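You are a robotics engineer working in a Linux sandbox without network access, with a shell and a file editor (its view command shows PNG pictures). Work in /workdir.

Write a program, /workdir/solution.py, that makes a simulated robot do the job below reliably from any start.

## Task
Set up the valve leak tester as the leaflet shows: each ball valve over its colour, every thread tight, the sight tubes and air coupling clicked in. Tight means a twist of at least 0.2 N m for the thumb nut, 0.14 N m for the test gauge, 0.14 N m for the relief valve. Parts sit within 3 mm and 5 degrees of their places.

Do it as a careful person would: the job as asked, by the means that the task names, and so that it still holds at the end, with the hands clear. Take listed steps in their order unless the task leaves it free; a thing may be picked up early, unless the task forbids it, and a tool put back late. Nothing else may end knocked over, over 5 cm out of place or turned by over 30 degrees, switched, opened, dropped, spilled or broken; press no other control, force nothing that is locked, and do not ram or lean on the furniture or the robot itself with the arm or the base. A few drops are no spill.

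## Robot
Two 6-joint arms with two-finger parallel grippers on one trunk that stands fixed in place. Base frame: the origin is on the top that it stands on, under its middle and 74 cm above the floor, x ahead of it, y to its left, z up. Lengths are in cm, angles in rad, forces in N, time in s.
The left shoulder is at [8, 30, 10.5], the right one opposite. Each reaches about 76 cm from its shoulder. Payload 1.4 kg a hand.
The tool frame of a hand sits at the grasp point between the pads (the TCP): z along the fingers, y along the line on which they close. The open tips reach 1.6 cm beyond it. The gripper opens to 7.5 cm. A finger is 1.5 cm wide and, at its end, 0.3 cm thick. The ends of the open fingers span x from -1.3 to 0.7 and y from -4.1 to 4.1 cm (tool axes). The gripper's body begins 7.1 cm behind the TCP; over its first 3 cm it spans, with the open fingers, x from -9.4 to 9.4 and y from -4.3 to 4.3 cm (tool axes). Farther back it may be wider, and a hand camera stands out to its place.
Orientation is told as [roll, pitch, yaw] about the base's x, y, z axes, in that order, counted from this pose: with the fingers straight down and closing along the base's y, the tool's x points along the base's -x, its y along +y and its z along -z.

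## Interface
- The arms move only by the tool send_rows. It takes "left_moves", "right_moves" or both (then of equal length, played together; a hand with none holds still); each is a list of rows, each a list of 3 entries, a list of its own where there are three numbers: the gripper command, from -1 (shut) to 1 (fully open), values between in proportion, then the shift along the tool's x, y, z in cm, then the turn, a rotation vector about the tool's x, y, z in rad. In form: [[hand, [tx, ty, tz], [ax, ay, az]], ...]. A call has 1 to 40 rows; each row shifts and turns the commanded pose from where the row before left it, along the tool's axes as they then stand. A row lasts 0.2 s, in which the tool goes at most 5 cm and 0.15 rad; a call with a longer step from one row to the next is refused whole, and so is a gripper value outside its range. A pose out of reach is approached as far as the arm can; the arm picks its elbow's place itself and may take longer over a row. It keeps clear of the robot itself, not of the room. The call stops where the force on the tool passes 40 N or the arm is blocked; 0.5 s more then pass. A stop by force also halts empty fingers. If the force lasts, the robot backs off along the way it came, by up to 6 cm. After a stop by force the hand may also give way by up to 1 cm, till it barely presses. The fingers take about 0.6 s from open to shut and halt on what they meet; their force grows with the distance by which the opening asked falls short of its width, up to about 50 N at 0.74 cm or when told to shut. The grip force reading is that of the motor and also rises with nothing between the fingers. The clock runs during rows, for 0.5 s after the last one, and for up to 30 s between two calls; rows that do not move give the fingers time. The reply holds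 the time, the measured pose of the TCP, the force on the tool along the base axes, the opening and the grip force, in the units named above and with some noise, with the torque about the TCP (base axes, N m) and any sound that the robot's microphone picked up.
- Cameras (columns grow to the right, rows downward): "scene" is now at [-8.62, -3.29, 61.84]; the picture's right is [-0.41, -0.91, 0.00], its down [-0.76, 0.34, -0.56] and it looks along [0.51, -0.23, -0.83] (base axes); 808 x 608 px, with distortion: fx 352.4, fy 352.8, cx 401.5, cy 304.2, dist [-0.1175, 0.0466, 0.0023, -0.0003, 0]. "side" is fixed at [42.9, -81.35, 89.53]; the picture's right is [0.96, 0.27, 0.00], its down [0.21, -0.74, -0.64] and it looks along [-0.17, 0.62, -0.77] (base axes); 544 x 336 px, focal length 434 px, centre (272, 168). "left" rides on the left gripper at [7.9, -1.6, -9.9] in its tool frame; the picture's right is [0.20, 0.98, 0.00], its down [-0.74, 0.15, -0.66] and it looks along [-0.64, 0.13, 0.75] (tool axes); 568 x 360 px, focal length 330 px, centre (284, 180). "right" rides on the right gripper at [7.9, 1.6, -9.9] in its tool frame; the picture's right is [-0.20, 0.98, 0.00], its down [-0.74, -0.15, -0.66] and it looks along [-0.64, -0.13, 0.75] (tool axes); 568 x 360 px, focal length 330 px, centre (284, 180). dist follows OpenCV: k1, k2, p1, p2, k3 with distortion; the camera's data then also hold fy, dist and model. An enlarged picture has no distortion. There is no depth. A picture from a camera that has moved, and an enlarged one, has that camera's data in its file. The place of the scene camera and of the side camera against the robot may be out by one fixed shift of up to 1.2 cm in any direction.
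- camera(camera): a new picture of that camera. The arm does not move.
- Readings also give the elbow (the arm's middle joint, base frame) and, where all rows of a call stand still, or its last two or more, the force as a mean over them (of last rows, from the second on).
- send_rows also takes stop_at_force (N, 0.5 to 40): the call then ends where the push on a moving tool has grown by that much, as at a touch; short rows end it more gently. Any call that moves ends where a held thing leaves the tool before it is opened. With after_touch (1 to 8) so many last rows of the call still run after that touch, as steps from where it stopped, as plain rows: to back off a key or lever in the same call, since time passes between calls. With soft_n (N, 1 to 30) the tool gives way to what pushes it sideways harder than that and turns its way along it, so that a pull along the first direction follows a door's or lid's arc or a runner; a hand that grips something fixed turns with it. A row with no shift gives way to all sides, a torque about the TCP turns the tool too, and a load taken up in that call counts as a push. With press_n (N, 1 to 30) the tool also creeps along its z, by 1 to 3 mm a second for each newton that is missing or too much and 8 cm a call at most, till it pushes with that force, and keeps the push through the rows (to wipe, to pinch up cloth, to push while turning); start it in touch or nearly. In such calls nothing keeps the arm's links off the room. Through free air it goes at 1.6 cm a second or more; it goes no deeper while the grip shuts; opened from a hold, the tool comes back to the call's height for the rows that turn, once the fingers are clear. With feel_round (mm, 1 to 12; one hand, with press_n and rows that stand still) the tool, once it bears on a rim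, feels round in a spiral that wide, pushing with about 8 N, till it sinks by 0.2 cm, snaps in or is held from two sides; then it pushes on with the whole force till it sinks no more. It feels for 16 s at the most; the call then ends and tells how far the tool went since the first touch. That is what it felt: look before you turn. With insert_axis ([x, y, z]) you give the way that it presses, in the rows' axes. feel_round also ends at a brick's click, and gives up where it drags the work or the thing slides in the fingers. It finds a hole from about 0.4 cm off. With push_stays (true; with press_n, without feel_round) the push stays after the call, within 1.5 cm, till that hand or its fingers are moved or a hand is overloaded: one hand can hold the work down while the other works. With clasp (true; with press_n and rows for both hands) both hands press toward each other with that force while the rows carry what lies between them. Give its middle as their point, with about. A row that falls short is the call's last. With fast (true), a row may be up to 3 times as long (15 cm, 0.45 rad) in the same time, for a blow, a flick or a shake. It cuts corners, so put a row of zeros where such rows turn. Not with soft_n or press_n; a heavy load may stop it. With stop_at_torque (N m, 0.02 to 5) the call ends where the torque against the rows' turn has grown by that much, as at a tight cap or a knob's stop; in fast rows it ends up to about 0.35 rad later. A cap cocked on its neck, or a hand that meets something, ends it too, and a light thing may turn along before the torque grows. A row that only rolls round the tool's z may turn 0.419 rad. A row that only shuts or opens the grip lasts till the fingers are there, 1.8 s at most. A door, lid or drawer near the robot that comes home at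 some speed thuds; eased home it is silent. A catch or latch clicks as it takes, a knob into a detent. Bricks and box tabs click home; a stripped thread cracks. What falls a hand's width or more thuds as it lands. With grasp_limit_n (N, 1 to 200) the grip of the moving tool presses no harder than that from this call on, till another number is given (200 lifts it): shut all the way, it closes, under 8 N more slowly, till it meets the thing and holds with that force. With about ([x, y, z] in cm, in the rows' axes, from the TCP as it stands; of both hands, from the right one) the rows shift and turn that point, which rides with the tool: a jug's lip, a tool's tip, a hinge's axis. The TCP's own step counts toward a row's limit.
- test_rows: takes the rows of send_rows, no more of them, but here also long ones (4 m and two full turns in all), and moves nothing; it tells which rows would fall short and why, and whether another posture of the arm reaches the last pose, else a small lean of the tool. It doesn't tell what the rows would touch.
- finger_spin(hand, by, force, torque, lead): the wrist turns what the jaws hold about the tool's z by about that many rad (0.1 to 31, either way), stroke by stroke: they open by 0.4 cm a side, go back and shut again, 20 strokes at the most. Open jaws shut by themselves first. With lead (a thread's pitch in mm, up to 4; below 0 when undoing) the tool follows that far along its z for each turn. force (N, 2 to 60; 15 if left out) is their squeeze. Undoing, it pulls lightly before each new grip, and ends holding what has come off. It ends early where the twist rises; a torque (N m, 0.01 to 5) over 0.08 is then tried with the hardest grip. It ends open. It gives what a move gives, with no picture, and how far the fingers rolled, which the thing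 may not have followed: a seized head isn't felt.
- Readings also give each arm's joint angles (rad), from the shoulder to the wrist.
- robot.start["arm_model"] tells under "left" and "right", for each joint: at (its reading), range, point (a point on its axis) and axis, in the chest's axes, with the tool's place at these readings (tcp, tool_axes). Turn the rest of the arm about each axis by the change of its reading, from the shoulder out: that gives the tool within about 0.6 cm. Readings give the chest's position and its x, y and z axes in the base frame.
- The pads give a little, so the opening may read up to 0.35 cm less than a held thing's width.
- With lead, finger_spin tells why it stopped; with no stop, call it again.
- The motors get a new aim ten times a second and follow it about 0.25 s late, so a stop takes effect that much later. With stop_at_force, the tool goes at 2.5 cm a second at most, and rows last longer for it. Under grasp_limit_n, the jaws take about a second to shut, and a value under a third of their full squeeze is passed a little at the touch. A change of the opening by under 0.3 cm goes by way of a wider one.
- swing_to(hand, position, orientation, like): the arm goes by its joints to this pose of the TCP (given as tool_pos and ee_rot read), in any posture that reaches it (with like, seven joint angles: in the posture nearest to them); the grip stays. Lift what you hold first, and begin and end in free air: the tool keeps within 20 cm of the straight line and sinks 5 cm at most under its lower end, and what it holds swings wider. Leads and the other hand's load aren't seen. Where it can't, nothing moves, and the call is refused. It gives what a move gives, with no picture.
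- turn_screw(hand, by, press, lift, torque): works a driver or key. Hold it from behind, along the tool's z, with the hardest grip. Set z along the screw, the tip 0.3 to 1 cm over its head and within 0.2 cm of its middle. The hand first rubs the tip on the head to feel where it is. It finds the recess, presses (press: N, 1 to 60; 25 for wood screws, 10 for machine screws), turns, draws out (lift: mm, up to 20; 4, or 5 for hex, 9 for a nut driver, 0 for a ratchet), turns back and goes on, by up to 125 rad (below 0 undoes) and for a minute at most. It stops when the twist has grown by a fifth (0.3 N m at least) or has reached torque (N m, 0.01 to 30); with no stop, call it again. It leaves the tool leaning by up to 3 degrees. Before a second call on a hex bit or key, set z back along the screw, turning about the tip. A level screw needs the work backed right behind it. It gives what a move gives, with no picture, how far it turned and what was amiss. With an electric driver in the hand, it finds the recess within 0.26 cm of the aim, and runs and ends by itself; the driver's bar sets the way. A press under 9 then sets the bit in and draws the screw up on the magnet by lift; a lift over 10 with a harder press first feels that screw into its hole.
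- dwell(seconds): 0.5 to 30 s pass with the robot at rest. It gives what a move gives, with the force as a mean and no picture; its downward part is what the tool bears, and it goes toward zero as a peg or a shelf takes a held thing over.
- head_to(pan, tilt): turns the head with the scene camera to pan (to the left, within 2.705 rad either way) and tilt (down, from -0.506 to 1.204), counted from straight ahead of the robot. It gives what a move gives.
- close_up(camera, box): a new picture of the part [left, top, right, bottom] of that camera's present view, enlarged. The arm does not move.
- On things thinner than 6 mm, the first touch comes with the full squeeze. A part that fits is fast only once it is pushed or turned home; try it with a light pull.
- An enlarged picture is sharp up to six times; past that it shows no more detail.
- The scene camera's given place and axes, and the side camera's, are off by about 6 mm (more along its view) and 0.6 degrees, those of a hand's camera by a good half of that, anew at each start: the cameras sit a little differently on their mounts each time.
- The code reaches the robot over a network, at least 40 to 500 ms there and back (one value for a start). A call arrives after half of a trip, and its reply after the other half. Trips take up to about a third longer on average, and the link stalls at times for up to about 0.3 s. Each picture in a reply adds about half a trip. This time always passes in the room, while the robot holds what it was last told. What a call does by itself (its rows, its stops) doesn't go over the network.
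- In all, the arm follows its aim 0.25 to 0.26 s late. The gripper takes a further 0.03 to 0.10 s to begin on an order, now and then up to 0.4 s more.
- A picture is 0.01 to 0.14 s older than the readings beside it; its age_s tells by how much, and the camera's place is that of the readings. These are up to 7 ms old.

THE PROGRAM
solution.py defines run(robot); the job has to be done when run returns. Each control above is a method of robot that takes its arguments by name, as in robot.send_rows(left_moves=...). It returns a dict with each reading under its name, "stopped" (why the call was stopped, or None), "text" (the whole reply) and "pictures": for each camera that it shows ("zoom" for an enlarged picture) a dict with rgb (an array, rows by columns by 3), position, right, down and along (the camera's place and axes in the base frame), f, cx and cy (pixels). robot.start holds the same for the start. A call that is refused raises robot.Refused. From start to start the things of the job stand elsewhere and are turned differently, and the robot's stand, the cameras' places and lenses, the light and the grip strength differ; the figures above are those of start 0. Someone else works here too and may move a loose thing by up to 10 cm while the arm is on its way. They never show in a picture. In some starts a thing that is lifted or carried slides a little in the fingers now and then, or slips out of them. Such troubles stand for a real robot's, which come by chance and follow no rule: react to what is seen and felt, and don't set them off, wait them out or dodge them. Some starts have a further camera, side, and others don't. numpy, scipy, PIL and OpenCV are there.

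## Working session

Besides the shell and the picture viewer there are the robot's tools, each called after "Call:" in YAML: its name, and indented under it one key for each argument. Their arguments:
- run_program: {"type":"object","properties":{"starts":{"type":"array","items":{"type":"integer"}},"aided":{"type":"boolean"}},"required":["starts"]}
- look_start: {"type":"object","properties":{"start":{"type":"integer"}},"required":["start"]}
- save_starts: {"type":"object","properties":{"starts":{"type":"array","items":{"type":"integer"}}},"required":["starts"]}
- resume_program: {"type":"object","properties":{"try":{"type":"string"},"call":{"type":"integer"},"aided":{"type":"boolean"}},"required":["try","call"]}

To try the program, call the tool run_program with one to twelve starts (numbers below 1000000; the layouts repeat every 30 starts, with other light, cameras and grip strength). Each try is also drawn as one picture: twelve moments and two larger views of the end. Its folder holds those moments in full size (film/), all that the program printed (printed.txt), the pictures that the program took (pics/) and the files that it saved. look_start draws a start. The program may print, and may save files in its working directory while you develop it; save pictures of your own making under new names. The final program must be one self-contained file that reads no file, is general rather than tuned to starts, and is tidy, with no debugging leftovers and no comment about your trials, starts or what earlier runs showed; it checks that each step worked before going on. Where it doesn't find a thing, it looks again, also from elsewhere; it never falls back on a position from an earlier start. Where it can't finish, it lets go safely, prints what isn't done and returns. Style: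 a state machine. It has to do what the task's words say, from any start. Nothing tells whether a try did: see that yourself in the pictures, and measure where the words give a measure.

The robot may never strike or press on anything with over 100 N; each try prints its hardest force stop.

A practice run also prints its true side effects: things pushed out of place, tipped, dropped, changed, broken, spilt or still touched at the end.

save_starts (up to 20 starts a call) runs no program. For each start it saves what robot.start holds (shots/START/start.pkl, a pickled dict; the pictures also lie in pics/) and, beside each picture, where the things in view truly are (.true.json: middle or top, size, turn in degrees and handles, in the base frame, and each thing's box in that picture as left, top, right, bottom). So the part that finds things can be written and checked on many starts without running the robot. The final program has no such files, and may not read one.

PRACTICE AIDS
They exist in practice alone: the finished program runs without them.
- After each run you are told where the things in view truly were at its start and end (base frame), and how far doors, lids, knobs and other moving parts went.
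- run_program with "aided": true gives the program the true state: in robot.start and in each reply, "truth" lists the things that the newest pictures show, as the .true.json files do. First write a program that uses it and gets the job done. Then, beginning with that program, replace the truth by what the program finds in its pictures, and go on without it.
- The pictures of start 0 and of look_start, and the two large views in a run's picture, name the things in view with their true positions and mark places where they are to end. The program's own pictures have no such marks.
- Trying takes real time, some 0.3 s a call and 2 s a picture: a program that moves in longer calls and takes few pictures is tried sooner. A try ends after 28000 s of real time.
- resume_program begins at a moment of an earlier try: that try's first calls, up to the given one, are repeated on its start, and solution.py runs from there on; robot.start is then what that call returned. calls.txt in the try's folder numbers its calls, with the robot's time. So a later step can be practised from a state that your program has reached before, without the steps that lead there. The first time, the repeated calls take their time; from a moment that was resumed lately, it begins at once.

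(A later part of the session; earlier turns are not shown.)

View /workdir/tmp/m.png

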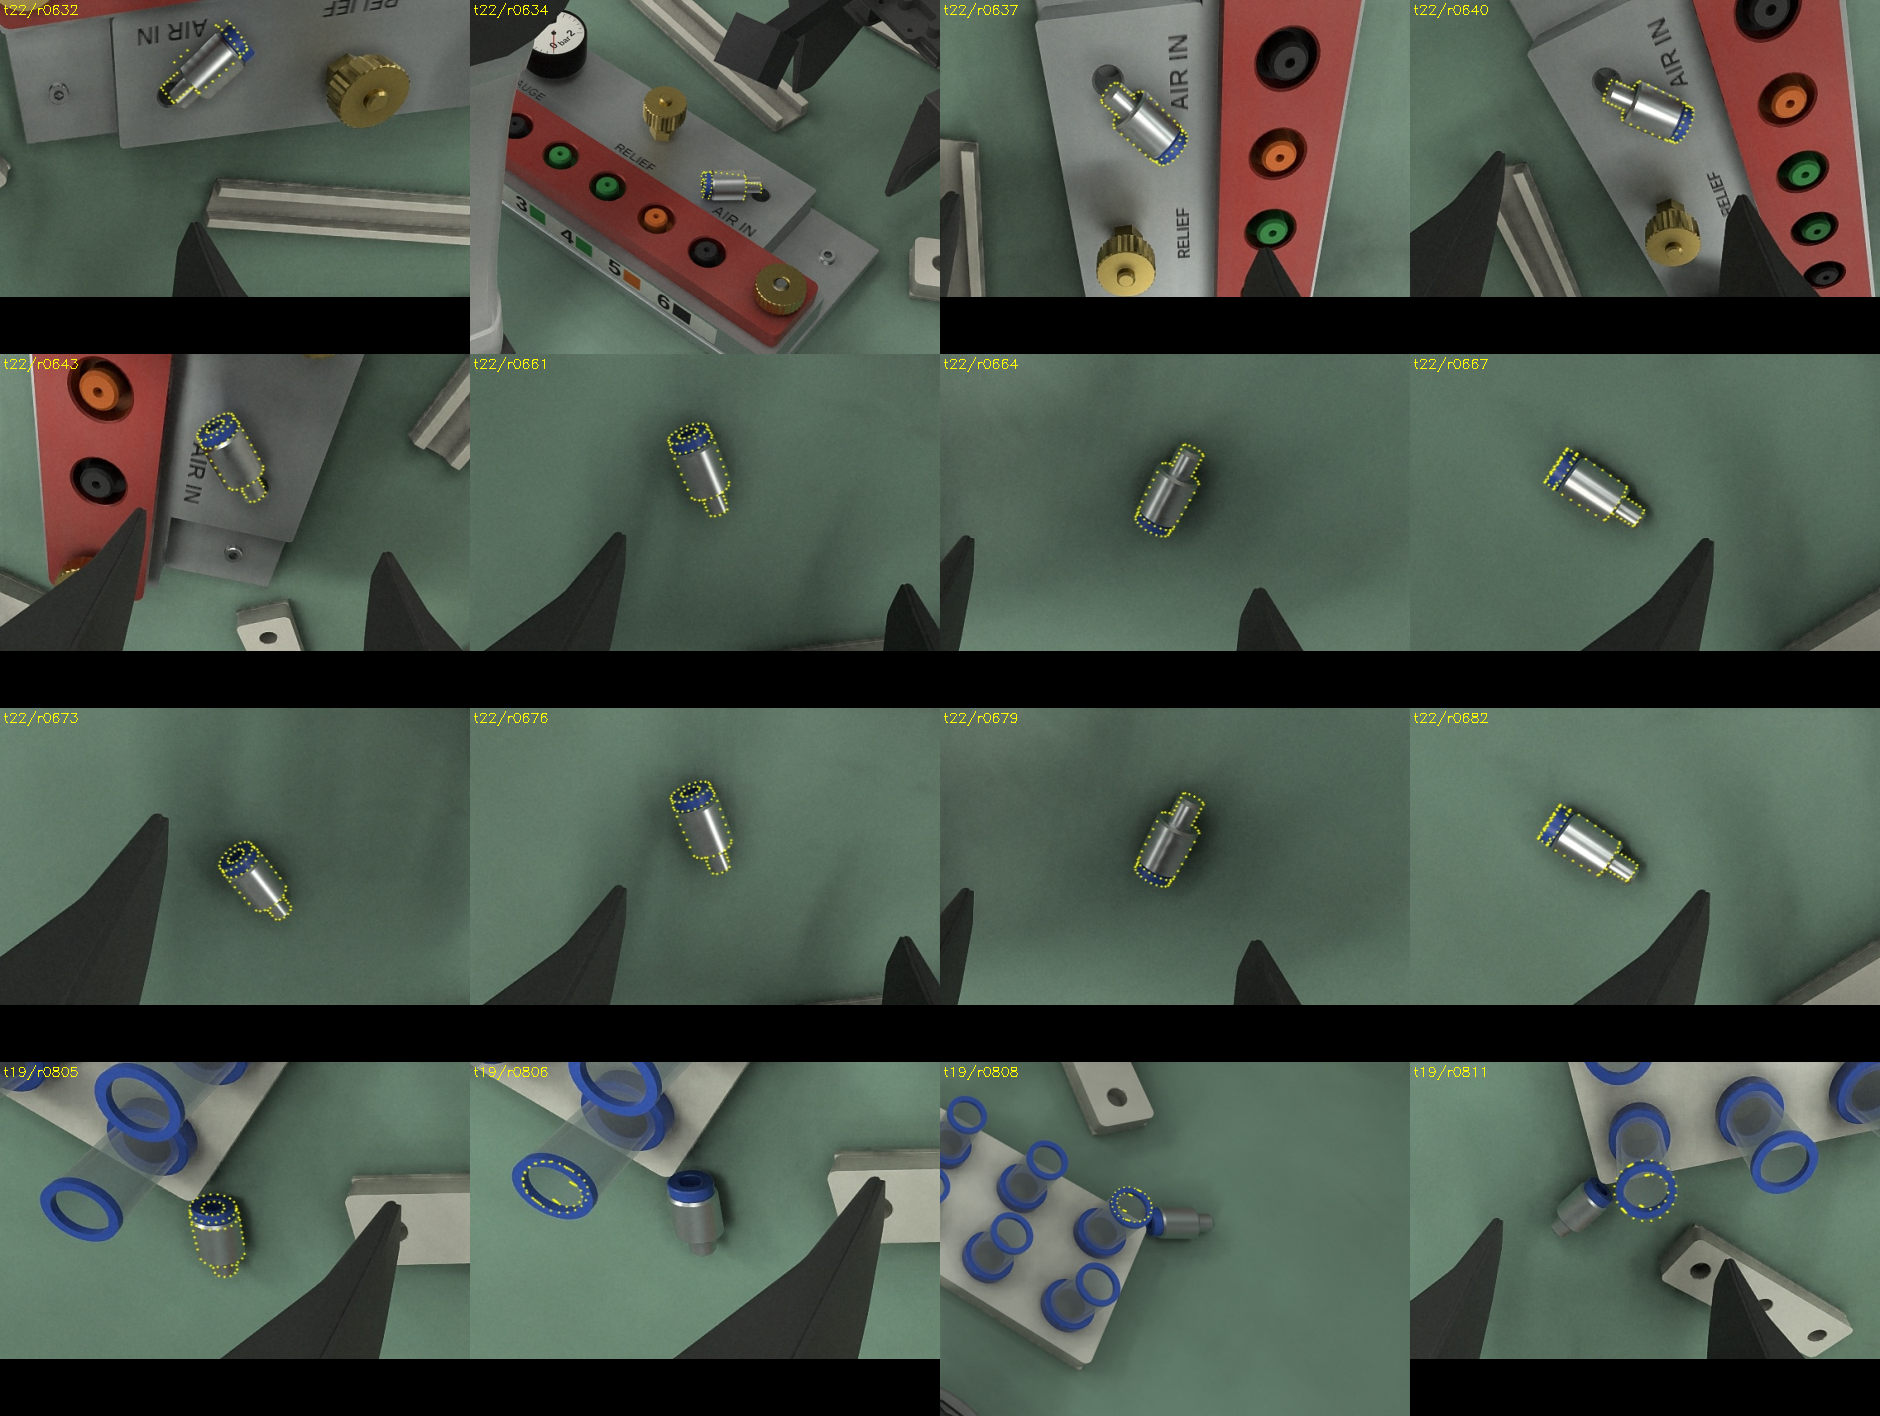

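```bash
cd /workdir; ls runs/026_start22/pics | sed -n '1,5p;$p'; ls runs/026_start22/ | grep ck_; ls runs/026_start22/pics/*zoom.png | wc -l; sed -n 660,664p runs/026_start22/calls.txt | cut -c1-200; ls runs/026_start22/pics/*zoom.png | tail -60 | head -5;  ls runs/026_start6/ | grep "ck_\|fail"
```

```text
000_left.json
000_left.png
000_right.json
000_right.png
000_scene.json
994_left.png
ck_184_place.pkl
ck_210_place.pkl
ck_322_recover.pkl
ck_35_recover.pkl
ck_463_place.pkl
ck_537_recover.pkl
ck_616_place.pkl
ck_625_recover.pkl
ck_667_recover.pkl
ck_685_recover.pkl
ck_703_recover.pkl
ck_726_recover.pkl
ck_744_recover.pkl
ck_762_recover.pkl
ck_781_recover.pkl
ck_796_recover.pkl
ck_810_recover.pkl
ck_847_give_up.pkl
76
660 1426.8 s camera
661 1427.2 s close_up
662 1434.1 s send_rows
663 1434.3 s camera
664 1434.7 s close_up
runs/026_start22/pics/1043_zoom.png
runs/026_start22/pics/597_zoom.png
runs/026_start22/pics/600_zoom.png
runs/026_start22/pics/603_zoom.png
runs/026_start22/pics/688_zoom.png
ck_111_recover.pkl
ck_210_place.pkl
ck_235_place.pkl
ck_244_recover.pkl
ck_484_place.pkl
ck_634_place.pkl
ck_710_recover.pkl
ck_71_recover.pkl
ck_732_look_for.pkl
ck_743_recover.pkl
ck_765_recover.pkl
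ck_783_look_for.pkl
ck_794_recover.pkl
ck_818_look_for.pkl
ck_833_look_for.pkl
ck_844_recover.pkl
ck_859_recover.pkl
ck_877_look_for.pkl
ck_888_give_up.pkl
fail_006_nut.pkl
fail_008_nut.pkl
fail_014_nut.pkl
fail_017_nut.pkl
fail_022_nut.pkl
fail_025_nut.pkl
fail_028_nut.pkl
fail_059_manif.pkl
fail_184_manif.pkl
fail_185_manif.pkl
fail_212_coupl.pkl
fail_213_coupl.pkl
fail_214_coupl.pkl
fail_261_tube.pkl
fail_344_tube.pkl
fail_403_tube.pkl
fail_428_tube.pkl
fail_497_tube.pkl
```

```bash
cd /workdir && ls && wc -l src/*.py && cat build.py && ls runs | tail -30
```

```text
base0.py
base1.py
build.py
cal1.py
cal2.py
col0.py
dev.py
dev_fit.py
dev_fit2.py
dev_models.py
drop.py
exp1.py
exp2.py
exp3.py
exp4.py
exp_drop.py
exp_self.py
exp_spin.py
fin1.py
fin2.py
full.py
geo1.py
geo2.py
ins.py
kin0.py
lag0.py
lag1.py
lg.sh
misses.py
mock.py
mock2.py
mont.py
off.py
par.sh
pics
runs
seats.py
seg.sh
shots
sig.py
slides.py
solution.py
src
start0
t1.py
t10.py
t11.py
t12.py
t13.py
t14.py
t15.py
t16.py
t17.py
t2.py
t3.py
t4.py
t5.py
t6.py
t7.py
t8.py
t9.py
t_col.py
t_find.py
t_self.py
t_self2.py
tmp
truth.py
vis0.py
   164 src/a_head.py
   122 src/b_shape.py
   146 src/c_models.py
   135 src/d_view.py
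   364 src/e_world.py
   228 src/f_arm.py
   476 src/g_job.py
   565 src/h_job.py
  2200 total
import glob,sys
parts=sorted(glob.glob('/workdir/src/[a-y]_*.py'))
code=''.join(open(p).read() for p in parts)
if __name__=='__main__':
    extra=''.join('\n\n'+open(f).read() for f in sys.argv[1:])
    open('/workdir/solution.py','w').write(code+extra); print(len((code+extra).splitlines()),'lines')
024_start16
024_start19
024_start5
024_start6
024_start7
024_start8
025_start0
025_start1
025_start12
025_start17
025_start19
025_start2
025_start20
025_start25
025_start3
025_start4
025_start6
025_start9
026_start11
026_start12
026_start15
026_start16
026_start18
026_start19
026_start21
026_start22
026_start26
026_start28
026_start6
026_start9
```

```bash
cd /workdir && cat src/a_head.py src/b_shape.py src/c_models.py
```

```text
"""Sets up the valve leak tester: valves, clamp plate, thumb nuts, fittings, sight tubes.

Lengths are in cm, angles in rad, forces in N.  Every thing has a small edge and colour
model.  A Kalman filter fits these models to the pictures and, along with the places of
the things, learns how far the arm and its camera are from what the motors read.
"""
from dataclasses import dataclass
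from itertools import product

import cv2
import numpy as np
from scipy.optimize import linear_sum_assignment
from scipy.spatial import ConvexHull
from scipy.spatial.transform import Rotation

PI = np.pi
UP = np.array([0., 0., 1.])
FINGERS_DOWN = np.diag([-1., 1., -1.])


# ---------------------------------------------------------------- frames

def rot(vector):
    return cv2.Rodrigues(np.asarray(vector, float))[0]


def rot_x(angle):
    return rot([angle, 0, 0])


def rot_y(angle):
    return rot([0, angle, 0])


def rot_z(angle):
    return rot([0, 0, angle])


def turn_of(matrix):
    return Rotation.from_matrix(matrix).as_rotvec()


def frame(place=(0, 0, 0), axes=np.eye(3)):
    pose = np.eye(4)
    pose[:3, :3], pose[:3, 3] = axes, place
    return pose


def inverse(pose):
    return frame(-pose[:3, :3].T @ pose[:3, 3], pose[:3, :3].T)


def apply(pose, points):
    return np.asarray(points, float) @ pose[:3, :3].T + pose[:3, 3]


def shifted(pose, step):
    return frame(pose[:3, 3] + step, pose[:3, :3])


def norm(vector):
    return np.linalg.norm(vector, axis=-1)


def unit(vector):
    return vector / (norm(vector)[..., None] + 1e-12)


def tipped_to(axis):
    """The least turn that takes the vertical to this axis."""
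    return rot(unit(np.cross(UP, axis) + [1e-9, 0, 0]) * np.arccos(np.clip(axis[2], -1, 1)))


def lean_of(pose):
    """Angle between the z axis of a pose and the vertical."""
    return np.arccos(np.clip(pose[2, 2], -1, 1))


# ---------------------------------------------------------------- kinematics

class Kinematics:
    """Joints: yaw, shoulder, elbow, wrist pitch, wrist yaw, roll; alike for both arms."""
    LOW = np.array([-2.58, -1.535, 0.30, -1.535, 0.035, -2.059])
    HIGH = np.array([2.58, 2.059, 3.054, 1.535, 3.106, 2.059])
    WRIST_TO_TCP = np.array([-4.4, 0, -16.63])
    GIVE = 1 / np.array([8000, 8000, 8000, 1000, 1000, 1000])
    LINK_MASSES = (1.3, 1.0, 0.45, 0.4, 0.7)

    def __init__(self, hand):
        self.side = 1. if hand == 'left' else -1.
        self.base = np.array([6, 30 * self.side, 10.5])

    def from_reading(self, angles):
        q = np.array(angles, float)[[0, 1, 3, 4, 5, 6]]
        q[0] *= -self.side
        q[4] = self.side * (q[4] - PI / 2) + PI / 2
        q[5] *= self.side
        return q

    def chain(self, q):
        """The tool's pose, and a point and the axis of each joint."""
        column = rot_z(q[0])
        shoulder = self.base + column @ [2, 0, 0]
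        upper = column @ rot_y(q[1])
        elbow = shoulder + upper @ [0, 0, 26.4]
        fore = upper @ rot_y(q[2] - PI / 2)
        pitch = elbow + fore @ [24.5, 0, 6.0]
        link = fore @ rot_y(q[3] - PI / 2)
        wrist = pitch + link @ [0, 0, -7.4]
        hand = link @ rot_x(q[4] - PI / 2) @ rot_z(q[5])
        tool = frame(wrist + hand @ self.WRIST_TO_TCP, hand @ FINGERS_DOWN)
        points = np.array([self.base, shoulder, elbow, pitch, wrist, wrist])
        axes = np.array([UP, column[:, 1], column[:, 1], column[:, 1], link[:, 0], hand[:, 2]])
        return tool, points, axes

    def forward(self, q):
        return self.chain(q)[0]

    def solve(self, tool):
        """Joint angles for a pose; the elbow falls below its range if the pose is too far."""
        hand = tool[:3, :3] @ FINGERS_DOWN
        wrist = tool[:3, 3] - hand @ self.WRIST_TO_TCP - self.base
        yaw = np.arctan2(wrist[1], wrist[0])
        local = rot_z(-yaw) @ hand
        pitch = np.arctan2(local[0, 2], local[2, 2])
        out = np.hypot(wrist[0], wrist[1]) - 2 + 7.4 * np.sin(pitch)
        high = wrist[2] + 7.4 * np.cos(pitch)
        upper, fore = 26.4, np.hypot(24.5, 6)
        bend = np.arccos(np.clip((out ** 2 + high ** 2 - upper ** 2 - fore ** 2) / (2 * upper * fore), -1, 1))
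        shoulder = np.arctan2(out, high) - np.arctan2(fore * np.sin(bend), upper + fore * np.cos(bend))
        elbow = bend + np.arctan2(6, 24.5)
        return np.array([yaw, shoulder, elbow, pitch + PI - shoulder - elbow,
                         PI / 2 - np.arcsin(np.clip(local[1, 2], -1, 1)), np.arctan2(local[1, 0], local[1, 1])])

    def margin(self, q):
        return min((q - self.LOW).min(), (self.HIGH - q).min())

    def weight_torques(self, q):
        tool, points, axes = self.chain(q)
        centres = [(points[1] + points[2]) / 2, (points[2] + points[3]) / 2, points[3], points[4],
                   apply(tool, [-3, 0, -9])]
        torques = np.zeros(6)
        for link, (mass, centre) in enumerate(zip(self.LINK_MASSES, centres)):
            lever = (np.cross(centre - points, -0.098 * mass * UP) * axes).sum(1)
            torques[:link + 2] += lever[:link + 2]
        return torques

    def yielding(self, q, force, point):
        """How far the soft joints give way to an upward force on a point of the tool."""
        tool, points, axes = self.chain(q)
        return self.GIVE * force * np.cross(axes, apply(tool, point) - points)[:, 2]

    def bearing(self, place):
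        return np.arctan2(place[1] - self.base[1], place[0] - self.base[0])

    def distance(self, place):
        return norm(np.asarray(place)[:2] - self.base[:2])

    def around(self, bearing, distance, height):
        return np.array([self.base[0] + distance * np.cos(bearing), self.base[1] + distance * np.sin(bearing), height])

    def pose(self, place, yaw=0., tilt=0.):
        """Fingers down, turned by yaw from the outward direction and tipped about the closing line."""
        return frame(place, rot_z(self.bearing(place) + yaw) @ rot_y(-tilt) @ FINGERS_DOWN)


# ---------------------------------------------------------------- models of the things

MAT, GREY, BLACK, ORANGE, GREEN, BLUE, RED, BRASS, ANY_VALVE = range(9)
VALVE_COLOURS = {BLACK: 'black', ORANGE: 'orange', GREEN: 'green'}


def ring(radius, height, centre=(0, 0), count=24):
    angle = (np.arange(count) + .5) * 2 * PI / count
    outward = np.c_[np.cos(angle), np.sin(angle), np.zeros(count)]
    return outward * radius + [*centre, height], outward


class Shape:
    """Edges, coloured spots and solids of one rigid thing, in its own frame."""

    def __init__(self):
        self.edges = np.zeros((0, 9))     # point, direction, side from which it shows
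        self.spots = np.zeros((0, 7))     # point, side from which it shows, colour
        self.walls = []                   # cylinders whose outline shows: x, y, radius, bottom, top
        self.drums = []                   # cylinders that hide what lies behind
        self.bumps = np.zeros((0, 3))     # points that the gripper has to keep away from
        self.blocks = []                  # convex solids, as planes

    def add_edges(self, points, direction, side=(0, 0, 0)):
        self.edges = np.vstack([self.edges, np.hstack(np.broadcast_arrays(points, direction, side))])
        self.bumps = np.vstack([self.bumps, points[::2]])

    def add_spots(self, points, colour, side=UP):
        points, side = np.broadcast_arrays(np.atleast_2d(points), side)
        self.spots = np.vstack([self.spots, np.c_[points, side, np.full(len(points), colour)]])

    def line(self, start, end, count, trim=.4):
        start, end = np.array(start, float), np.array(end, float)
        along = trim + (np.arange(count) + .5) / count * (norm(end - start) - 2 * trim)
        self.add_edges(start + along[:, None] * unit(end - start), unit(end - start))

    def outline(self, corners, height, counts, trim=.4):
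        for start, end, count in zip(corners, corners[1:] + corners[:1], counts):
            self.line([*start, height], [*end, height], count, trim)

    def circle(self, radius, height, centre=(0, 0), count=20, facing=0):
        points, outward = ring(radius, height, centre, count)
        self.add_edges(points, np.cross(UP, outward), outward * facing)

    def solid(self, corners):
        planes = np.unique(np.round(ConvexHull(corners).equations, 5), axis=0)
        self.blocks.append(planes + [0, 0, 0, .03])

    def box(self, xs, ys, zs):
        self.solid([(x, y, z) for x in xs for y in ys for z in zs])

    def slab(self, half_length, half_width, bottom, top, counts, trim):
        corners = [(-half_length, -half_width), (half_length, -half_width),
                   (half_length, half_width), (-half_length, half_width)]
        self.outline(corners, top, counts * 2, trim)
        self.box((-half_length, half_length), (-half_width, half_width), (bottom, top))

    def drum(self, radius, bottom, top, colour=None, centre=(0, 0), count=24, solid=True, rims=(1, 0)):
        """A cylinder; from above, of each rim the near half (1), far half (-1), all (0) or nothing (None) shows."""
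        self.walls.append((*centre, radius, bottom, top))
        self.bumps = np.vstack([self.bumps] + [ring(radius, height, centre, 10)[0] for height in np.arange(top, bottom, -1)])
        if solid:
            self.drums.append((*centre, radius - .03, bottom + .02, top - .02))
        for height, facing in zip((bottom, top), rims):
            if facing is not None:
                self.circle(radius, height, centre, count, facing)
        if colour is not None:
            points, outward = ring(radius, (bottom + top) / 2, centre, 12)
            self.add_spots(points, colour, outward)

    def face(self, radius, height, colour, side=UP, count=10):
        self.add_spots(ring(radius, height, count=count)[0], colour, side)

    def middle(self):
        return (self.bumps[:, 2].min() + self.bumps[:, 2].max()) / 2 * UP

    def radius(self):
        return norm(self.bumps[:, :2]).max()

    def edges_from(self, eye):
        """All edges as seen from a point, with the outlines of the cylinders."""
        edges = [self.edges]
        for x, y, radius, bottom, top in self.walls:
            to_eye = eye[:2] - [x, y]
            spread = np.arccos(min(1., radius / (norm(to_eye) + 1e-9)))
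            count = 1 if top - bottom < .55 else 5
            heights = bottom + (np.arange(count) + 1) / (count + 1) * (top - bottom)
            for angle in np.arctan2(to_eye[1], to_eye[0]) + np.array([-spread, spread]):
                edges.append([[x + radius * np.cos(angle), y + radius * np.sin(angle), z, 0, 0, 1, 0, 0, 0]
                              for z in heights])
        return np.vstack(edges)

    def hides(self, eye, points):
        """Which of the points lie behind this shape, seen from the eye."""
        rays = points - eye + 1e-9
        hidden = np.zeros(len(points), bool)
        for planes in self.blocks:
            slope = rays @ planes[:, :3].T
            reach = -(planes[:, :3] @ eye + planes[:, 3]) / slope
            hidden |= np.where(slope < 0, reach, 0).max(1).clip(0) < np.where(slope > 0, reach, 1).min(1).clip(None, 1)
        for x, y, radius, bottom, top in self.drums:
            offset, square = eye[:2] - [x, y], (rays[:, :2] ** 2).sum(1)
            middle = -(rays[:, :2] @ offset) / square
            half = np.sqrt((middle ** 2 - (offset @ offset - radius ** 2) / square).clip(0))
            levels = (np.array([[bottom], [top]]) - eye[2]) / rays[:, 2]
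            hidden |= np.maximum(middle - half, levels.min(0)).clip(0) < np.minimum(middle + half, levels.max(0)).clip(None, 1)
        return hidden


class Balls(Shape):
    """A part of the robot, as far as it hides things: rows of x, y, z and radius."""

    def __init__(self, balls):
        super().__init__()
        self.balls = balls

    def hides(self, eye, points):
        rays, centres = points - eye, self.balls[:, :3] - eye
        shares = (rays @ centres.T / (rays ** 2).sum(1)[:, None]).clip(0, 1)
        return (norm(shares[..., None] * rays[:, None] - centres) < self.balls[:, 3]).any(1)


BLOCK_TOP = 2.8
HOLES = [3.6 * (i - 2.5) for i in range(6)]
STUDS = (-13.8, 13.8)
PORTS = {'gauge': (-7.8, 6.4), 'relief valve': (1.0, 6.4), 'coupling': (8.4, 6.4)}
FLANGE = 0.3
PLATE_THICKNESS = 1.2


def manifold_shape():
    """Origin: on the top face, amid the six holes; x towards the air port, y towards the ports."""
    shape = Shape()
    shape.outline([(-15.45, -2.82), (15.45, -2.82), (15.45, 2.82), (10.83, 2.82), (10.83, 8.87),
                   (-10.83, 8.87), (-10.83, 2.82), (-15.45, 2.82)], 0, (60, 12, 9, 12, 44, 12, 9, 12))
    shape.outline([(-15.63, -2.97), (15.63, -2.97), (15.63, 9.03), (-15.63, 9.03)], -2.07, (0, 16, 30, 16))
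    shape.box((-15.45, 15.45), (-2.82, 2.82), (-BLOCK_TOP, 0))
    shape.box((-10.83, 10.83), (0, 8.87), (-BLOCK_TOP, 0))
    for x in HOLES:
        shape.circle(.64, 0, (x, 0))
    for port in PORTS.values():
        shape.circle(.52, 0, port)
    for x in STUDS:
        shape.drum(.385, 0, 3.0, centre=(x, 0), count=12, rims=(1, None))
        shape.circle(.4, -1.77, (np.sign(x) * 13.46, 6.5), 12)
    shape.add_spots([(x, y, 0) for x in np.linspace(-14.5, 14.5, 9) for y in (-2, 2)], GREY)
    shape.add_spots([(x, y, 0) for x in np.linspace(-10, 10, 7) for y in (4.5, 8)], GREY)
    shape.add_spots([(x, y, -2) for x in (-14.7, 14.7) for y in (5, 8.3)], GREY)
    return shape


def plate_shape():
    """Origin: in the middle of the underside."""
    shape = Shape()
    shape.slab(15.2, 2.2, 0, PLATE_THICKNESS, (50, 8), .7)
    for x in HOLES:
        shape.circle(1.025, PLATE_THICKNESS, (x, 0), 24)
    for x in STUDS:
        shape.circle(.43, PLATE_THICKNESS, (x, 0), 16)
    shape.add_spots([(x, y, PLATE_THICKNESS) for x in np.linspace(-14.4, 14.4, 9) for y in (-1.5, 1.5)], RED)
    return shape


def tray_shape(half_length, half_width, height, pockets):
    """Origin: in the middle of the top face."""
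    shape = Shape()
    shape.slab(half_length, half_width, -height, 0, (26, int(4 * half_width)), .6)
    spots = np.array([(x, y, 0) for x in np.linspace(-1, 1, 7) * (half_length - .45)
                      for y in np.linspace(-1, 1, 5 if half_width > 3 else 2) * (half_width - .4)])
    shape.add_spots([spot for spot in spots if norm(np.array(pockets) - spot[:2]).min() > 1.7], GREY)
    return shape


def valve_shape():
    """The turned parts have their origin on the axis, at the shoulder on which they sit."""
    shape = Shape()
    shape.circle(.41, -1.7, count=14, facing=1)
    shape.drum(.59, -1.36, 0, ANY_VALVE, count=16, rims=(None, 1))
    shape.drum(1.325, 0, .24, count=28, rims=(1, -1))
    shape.drum(.645, .24, 1.58, ANY_VALVE, count=16, rims=(1, None))
    shape.circle(.55, 1.67, count=16, facing=-1)
    shape.circle(.16, 1.67, count=12)
    shape.face(1., 0, ANY_VALVE, -UP)
    shape.face(1., .24, ANY_VALVE)
    shape.face(.38, 1.67, ANY_VALVE, count=4)
    return shape


def nut_shape():
    shape = Shape()
    shape.circle(.48, 0, count=20)
    shape.drum(.77, 0, .61, count=24, rims=(-1, -1))
    shape.drum(1.4, .63, 1.5, BRASS, count=32, rims=(1, None))
    shape.circle(1.38, 1.5, count=32, facing=-1)
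    shape.circle(.41, 1.5, count=16)
    shape.face(1.05, .6, BRASS, -UP)
    shape.face(.88, 1.5, BRASS, count=12)
    return shape


def threaded_foot():
    shape = Shape()
    shape.drum(.45, -1., 0, BRASS, count=16, rims=(1, None))
    shape.drum(.75, 0, .78, BRASS, count=12, rims=(None, None))
    return shape


def gauge_shape():
    shape = threaded_foot()
    shape.drum(2.09, .85, 2.8, BLACK, count=40, rims=(1, None))
    shape.circle(2.06, 2.8, count=40, facing=-1)
    shape.circle(1.9, 2.8, count=40)
    shape.face(1.5, .85, BLACK, -UP)
    shape.face(1.1, 2.8, GREY)
    return shape


def relief_shape():
    shape = threaded_foot()
    shape.drum(.66, .78, 1.57, rims=(None, None))
    shape.drum(1.28, 1.57, 2.7, BRASS, count=32)
    shape.drum(.385, 2.7, 3.02, count=12)
    shape.face(1., 1.57, BRASS, -UP)
    shape.face(.85, 2.7, BRASS, count=12)
    return shape


def coupling_shape():
    shape = Shape()
    shape.drum(.44, -1.05, 0, count=12, rims=(1, None))
    shape.drum(.85, 0, 2.07, count=20)
    shape.drum(.8, 2.12, 2.43, BLUE, count=20, rims=(None, 0))
    shape.circle(.385, 2.43, count=12)
    shape.face(.58, 2.43, BLUE)
    return shape


def tube_shape():
    shape = Shape()
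    shape.drum(.98, -.95, 0, BLUE, count=20, rims=(1, None))
    shape.drum(1.275, 0, .85, BLUE, count=28, rims=(1, -1))
    shape.drum(1.03, 4.98, 5.28, count=28, solid=False, rims=(1, -1))
    shape.circle(.78, 5.28, count=24, facing=1)
    shape.circle(.78, 4.98, count=24, facing=-1)
    shape.face(.9, 5.2, BLUE, count=12)
    shape.face(.9, 5.05, BLUE, -UP, count=12)
    shape.bumps = np.vstack([shape.bumps] + [ring(1., height, count=10)[0] for height in (2, 3, 4)])
    return shape


def finger_shape(side):
    """In tool axes, y counted from the finger's inner face."""
    def corners(*points):
        return np.array(points) * [1, side, 1]
    tip_out, knee, heel, root = corners((.56, .3, 1.78), (.6, .76, -.92), (.66, 2.47, -5.14), (.66, 2.47, -5.9))
    tip_in, tip_far, slant, back = corners((.56, 0, 1.78), (-.46, 0, 1.78), (-1.7, .02, .5), (-4.81, .22, -3))
    far_out = corners((-.46, .2, 1.78), (-1.7, .4, .5), (-4.81, 1, -3))
    middle_in, root_in = corners((.59, .12, -.92), (.66, .34, -5.9))
    shape = Shape()
    for start, end, count in ((tip_out, knee, 20), (knee, heel, 30), (tip_in, tip_far, 6), (tip_far, slant, 12),
                              (slant, back, 30), (tip_in, root_in, 28)):
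        shape.line(start, end, count, .15)
    shape.line(tip_out, tip_in, 3, .07)
    shape.solid([tip_out, knee, middle_in, tip_in, tip_far, slant, *far_out[:2]])
    shape.solid([knee, middle_in, heel, root, root_in, slant, back, *far_out[1:]])
    return shape
```

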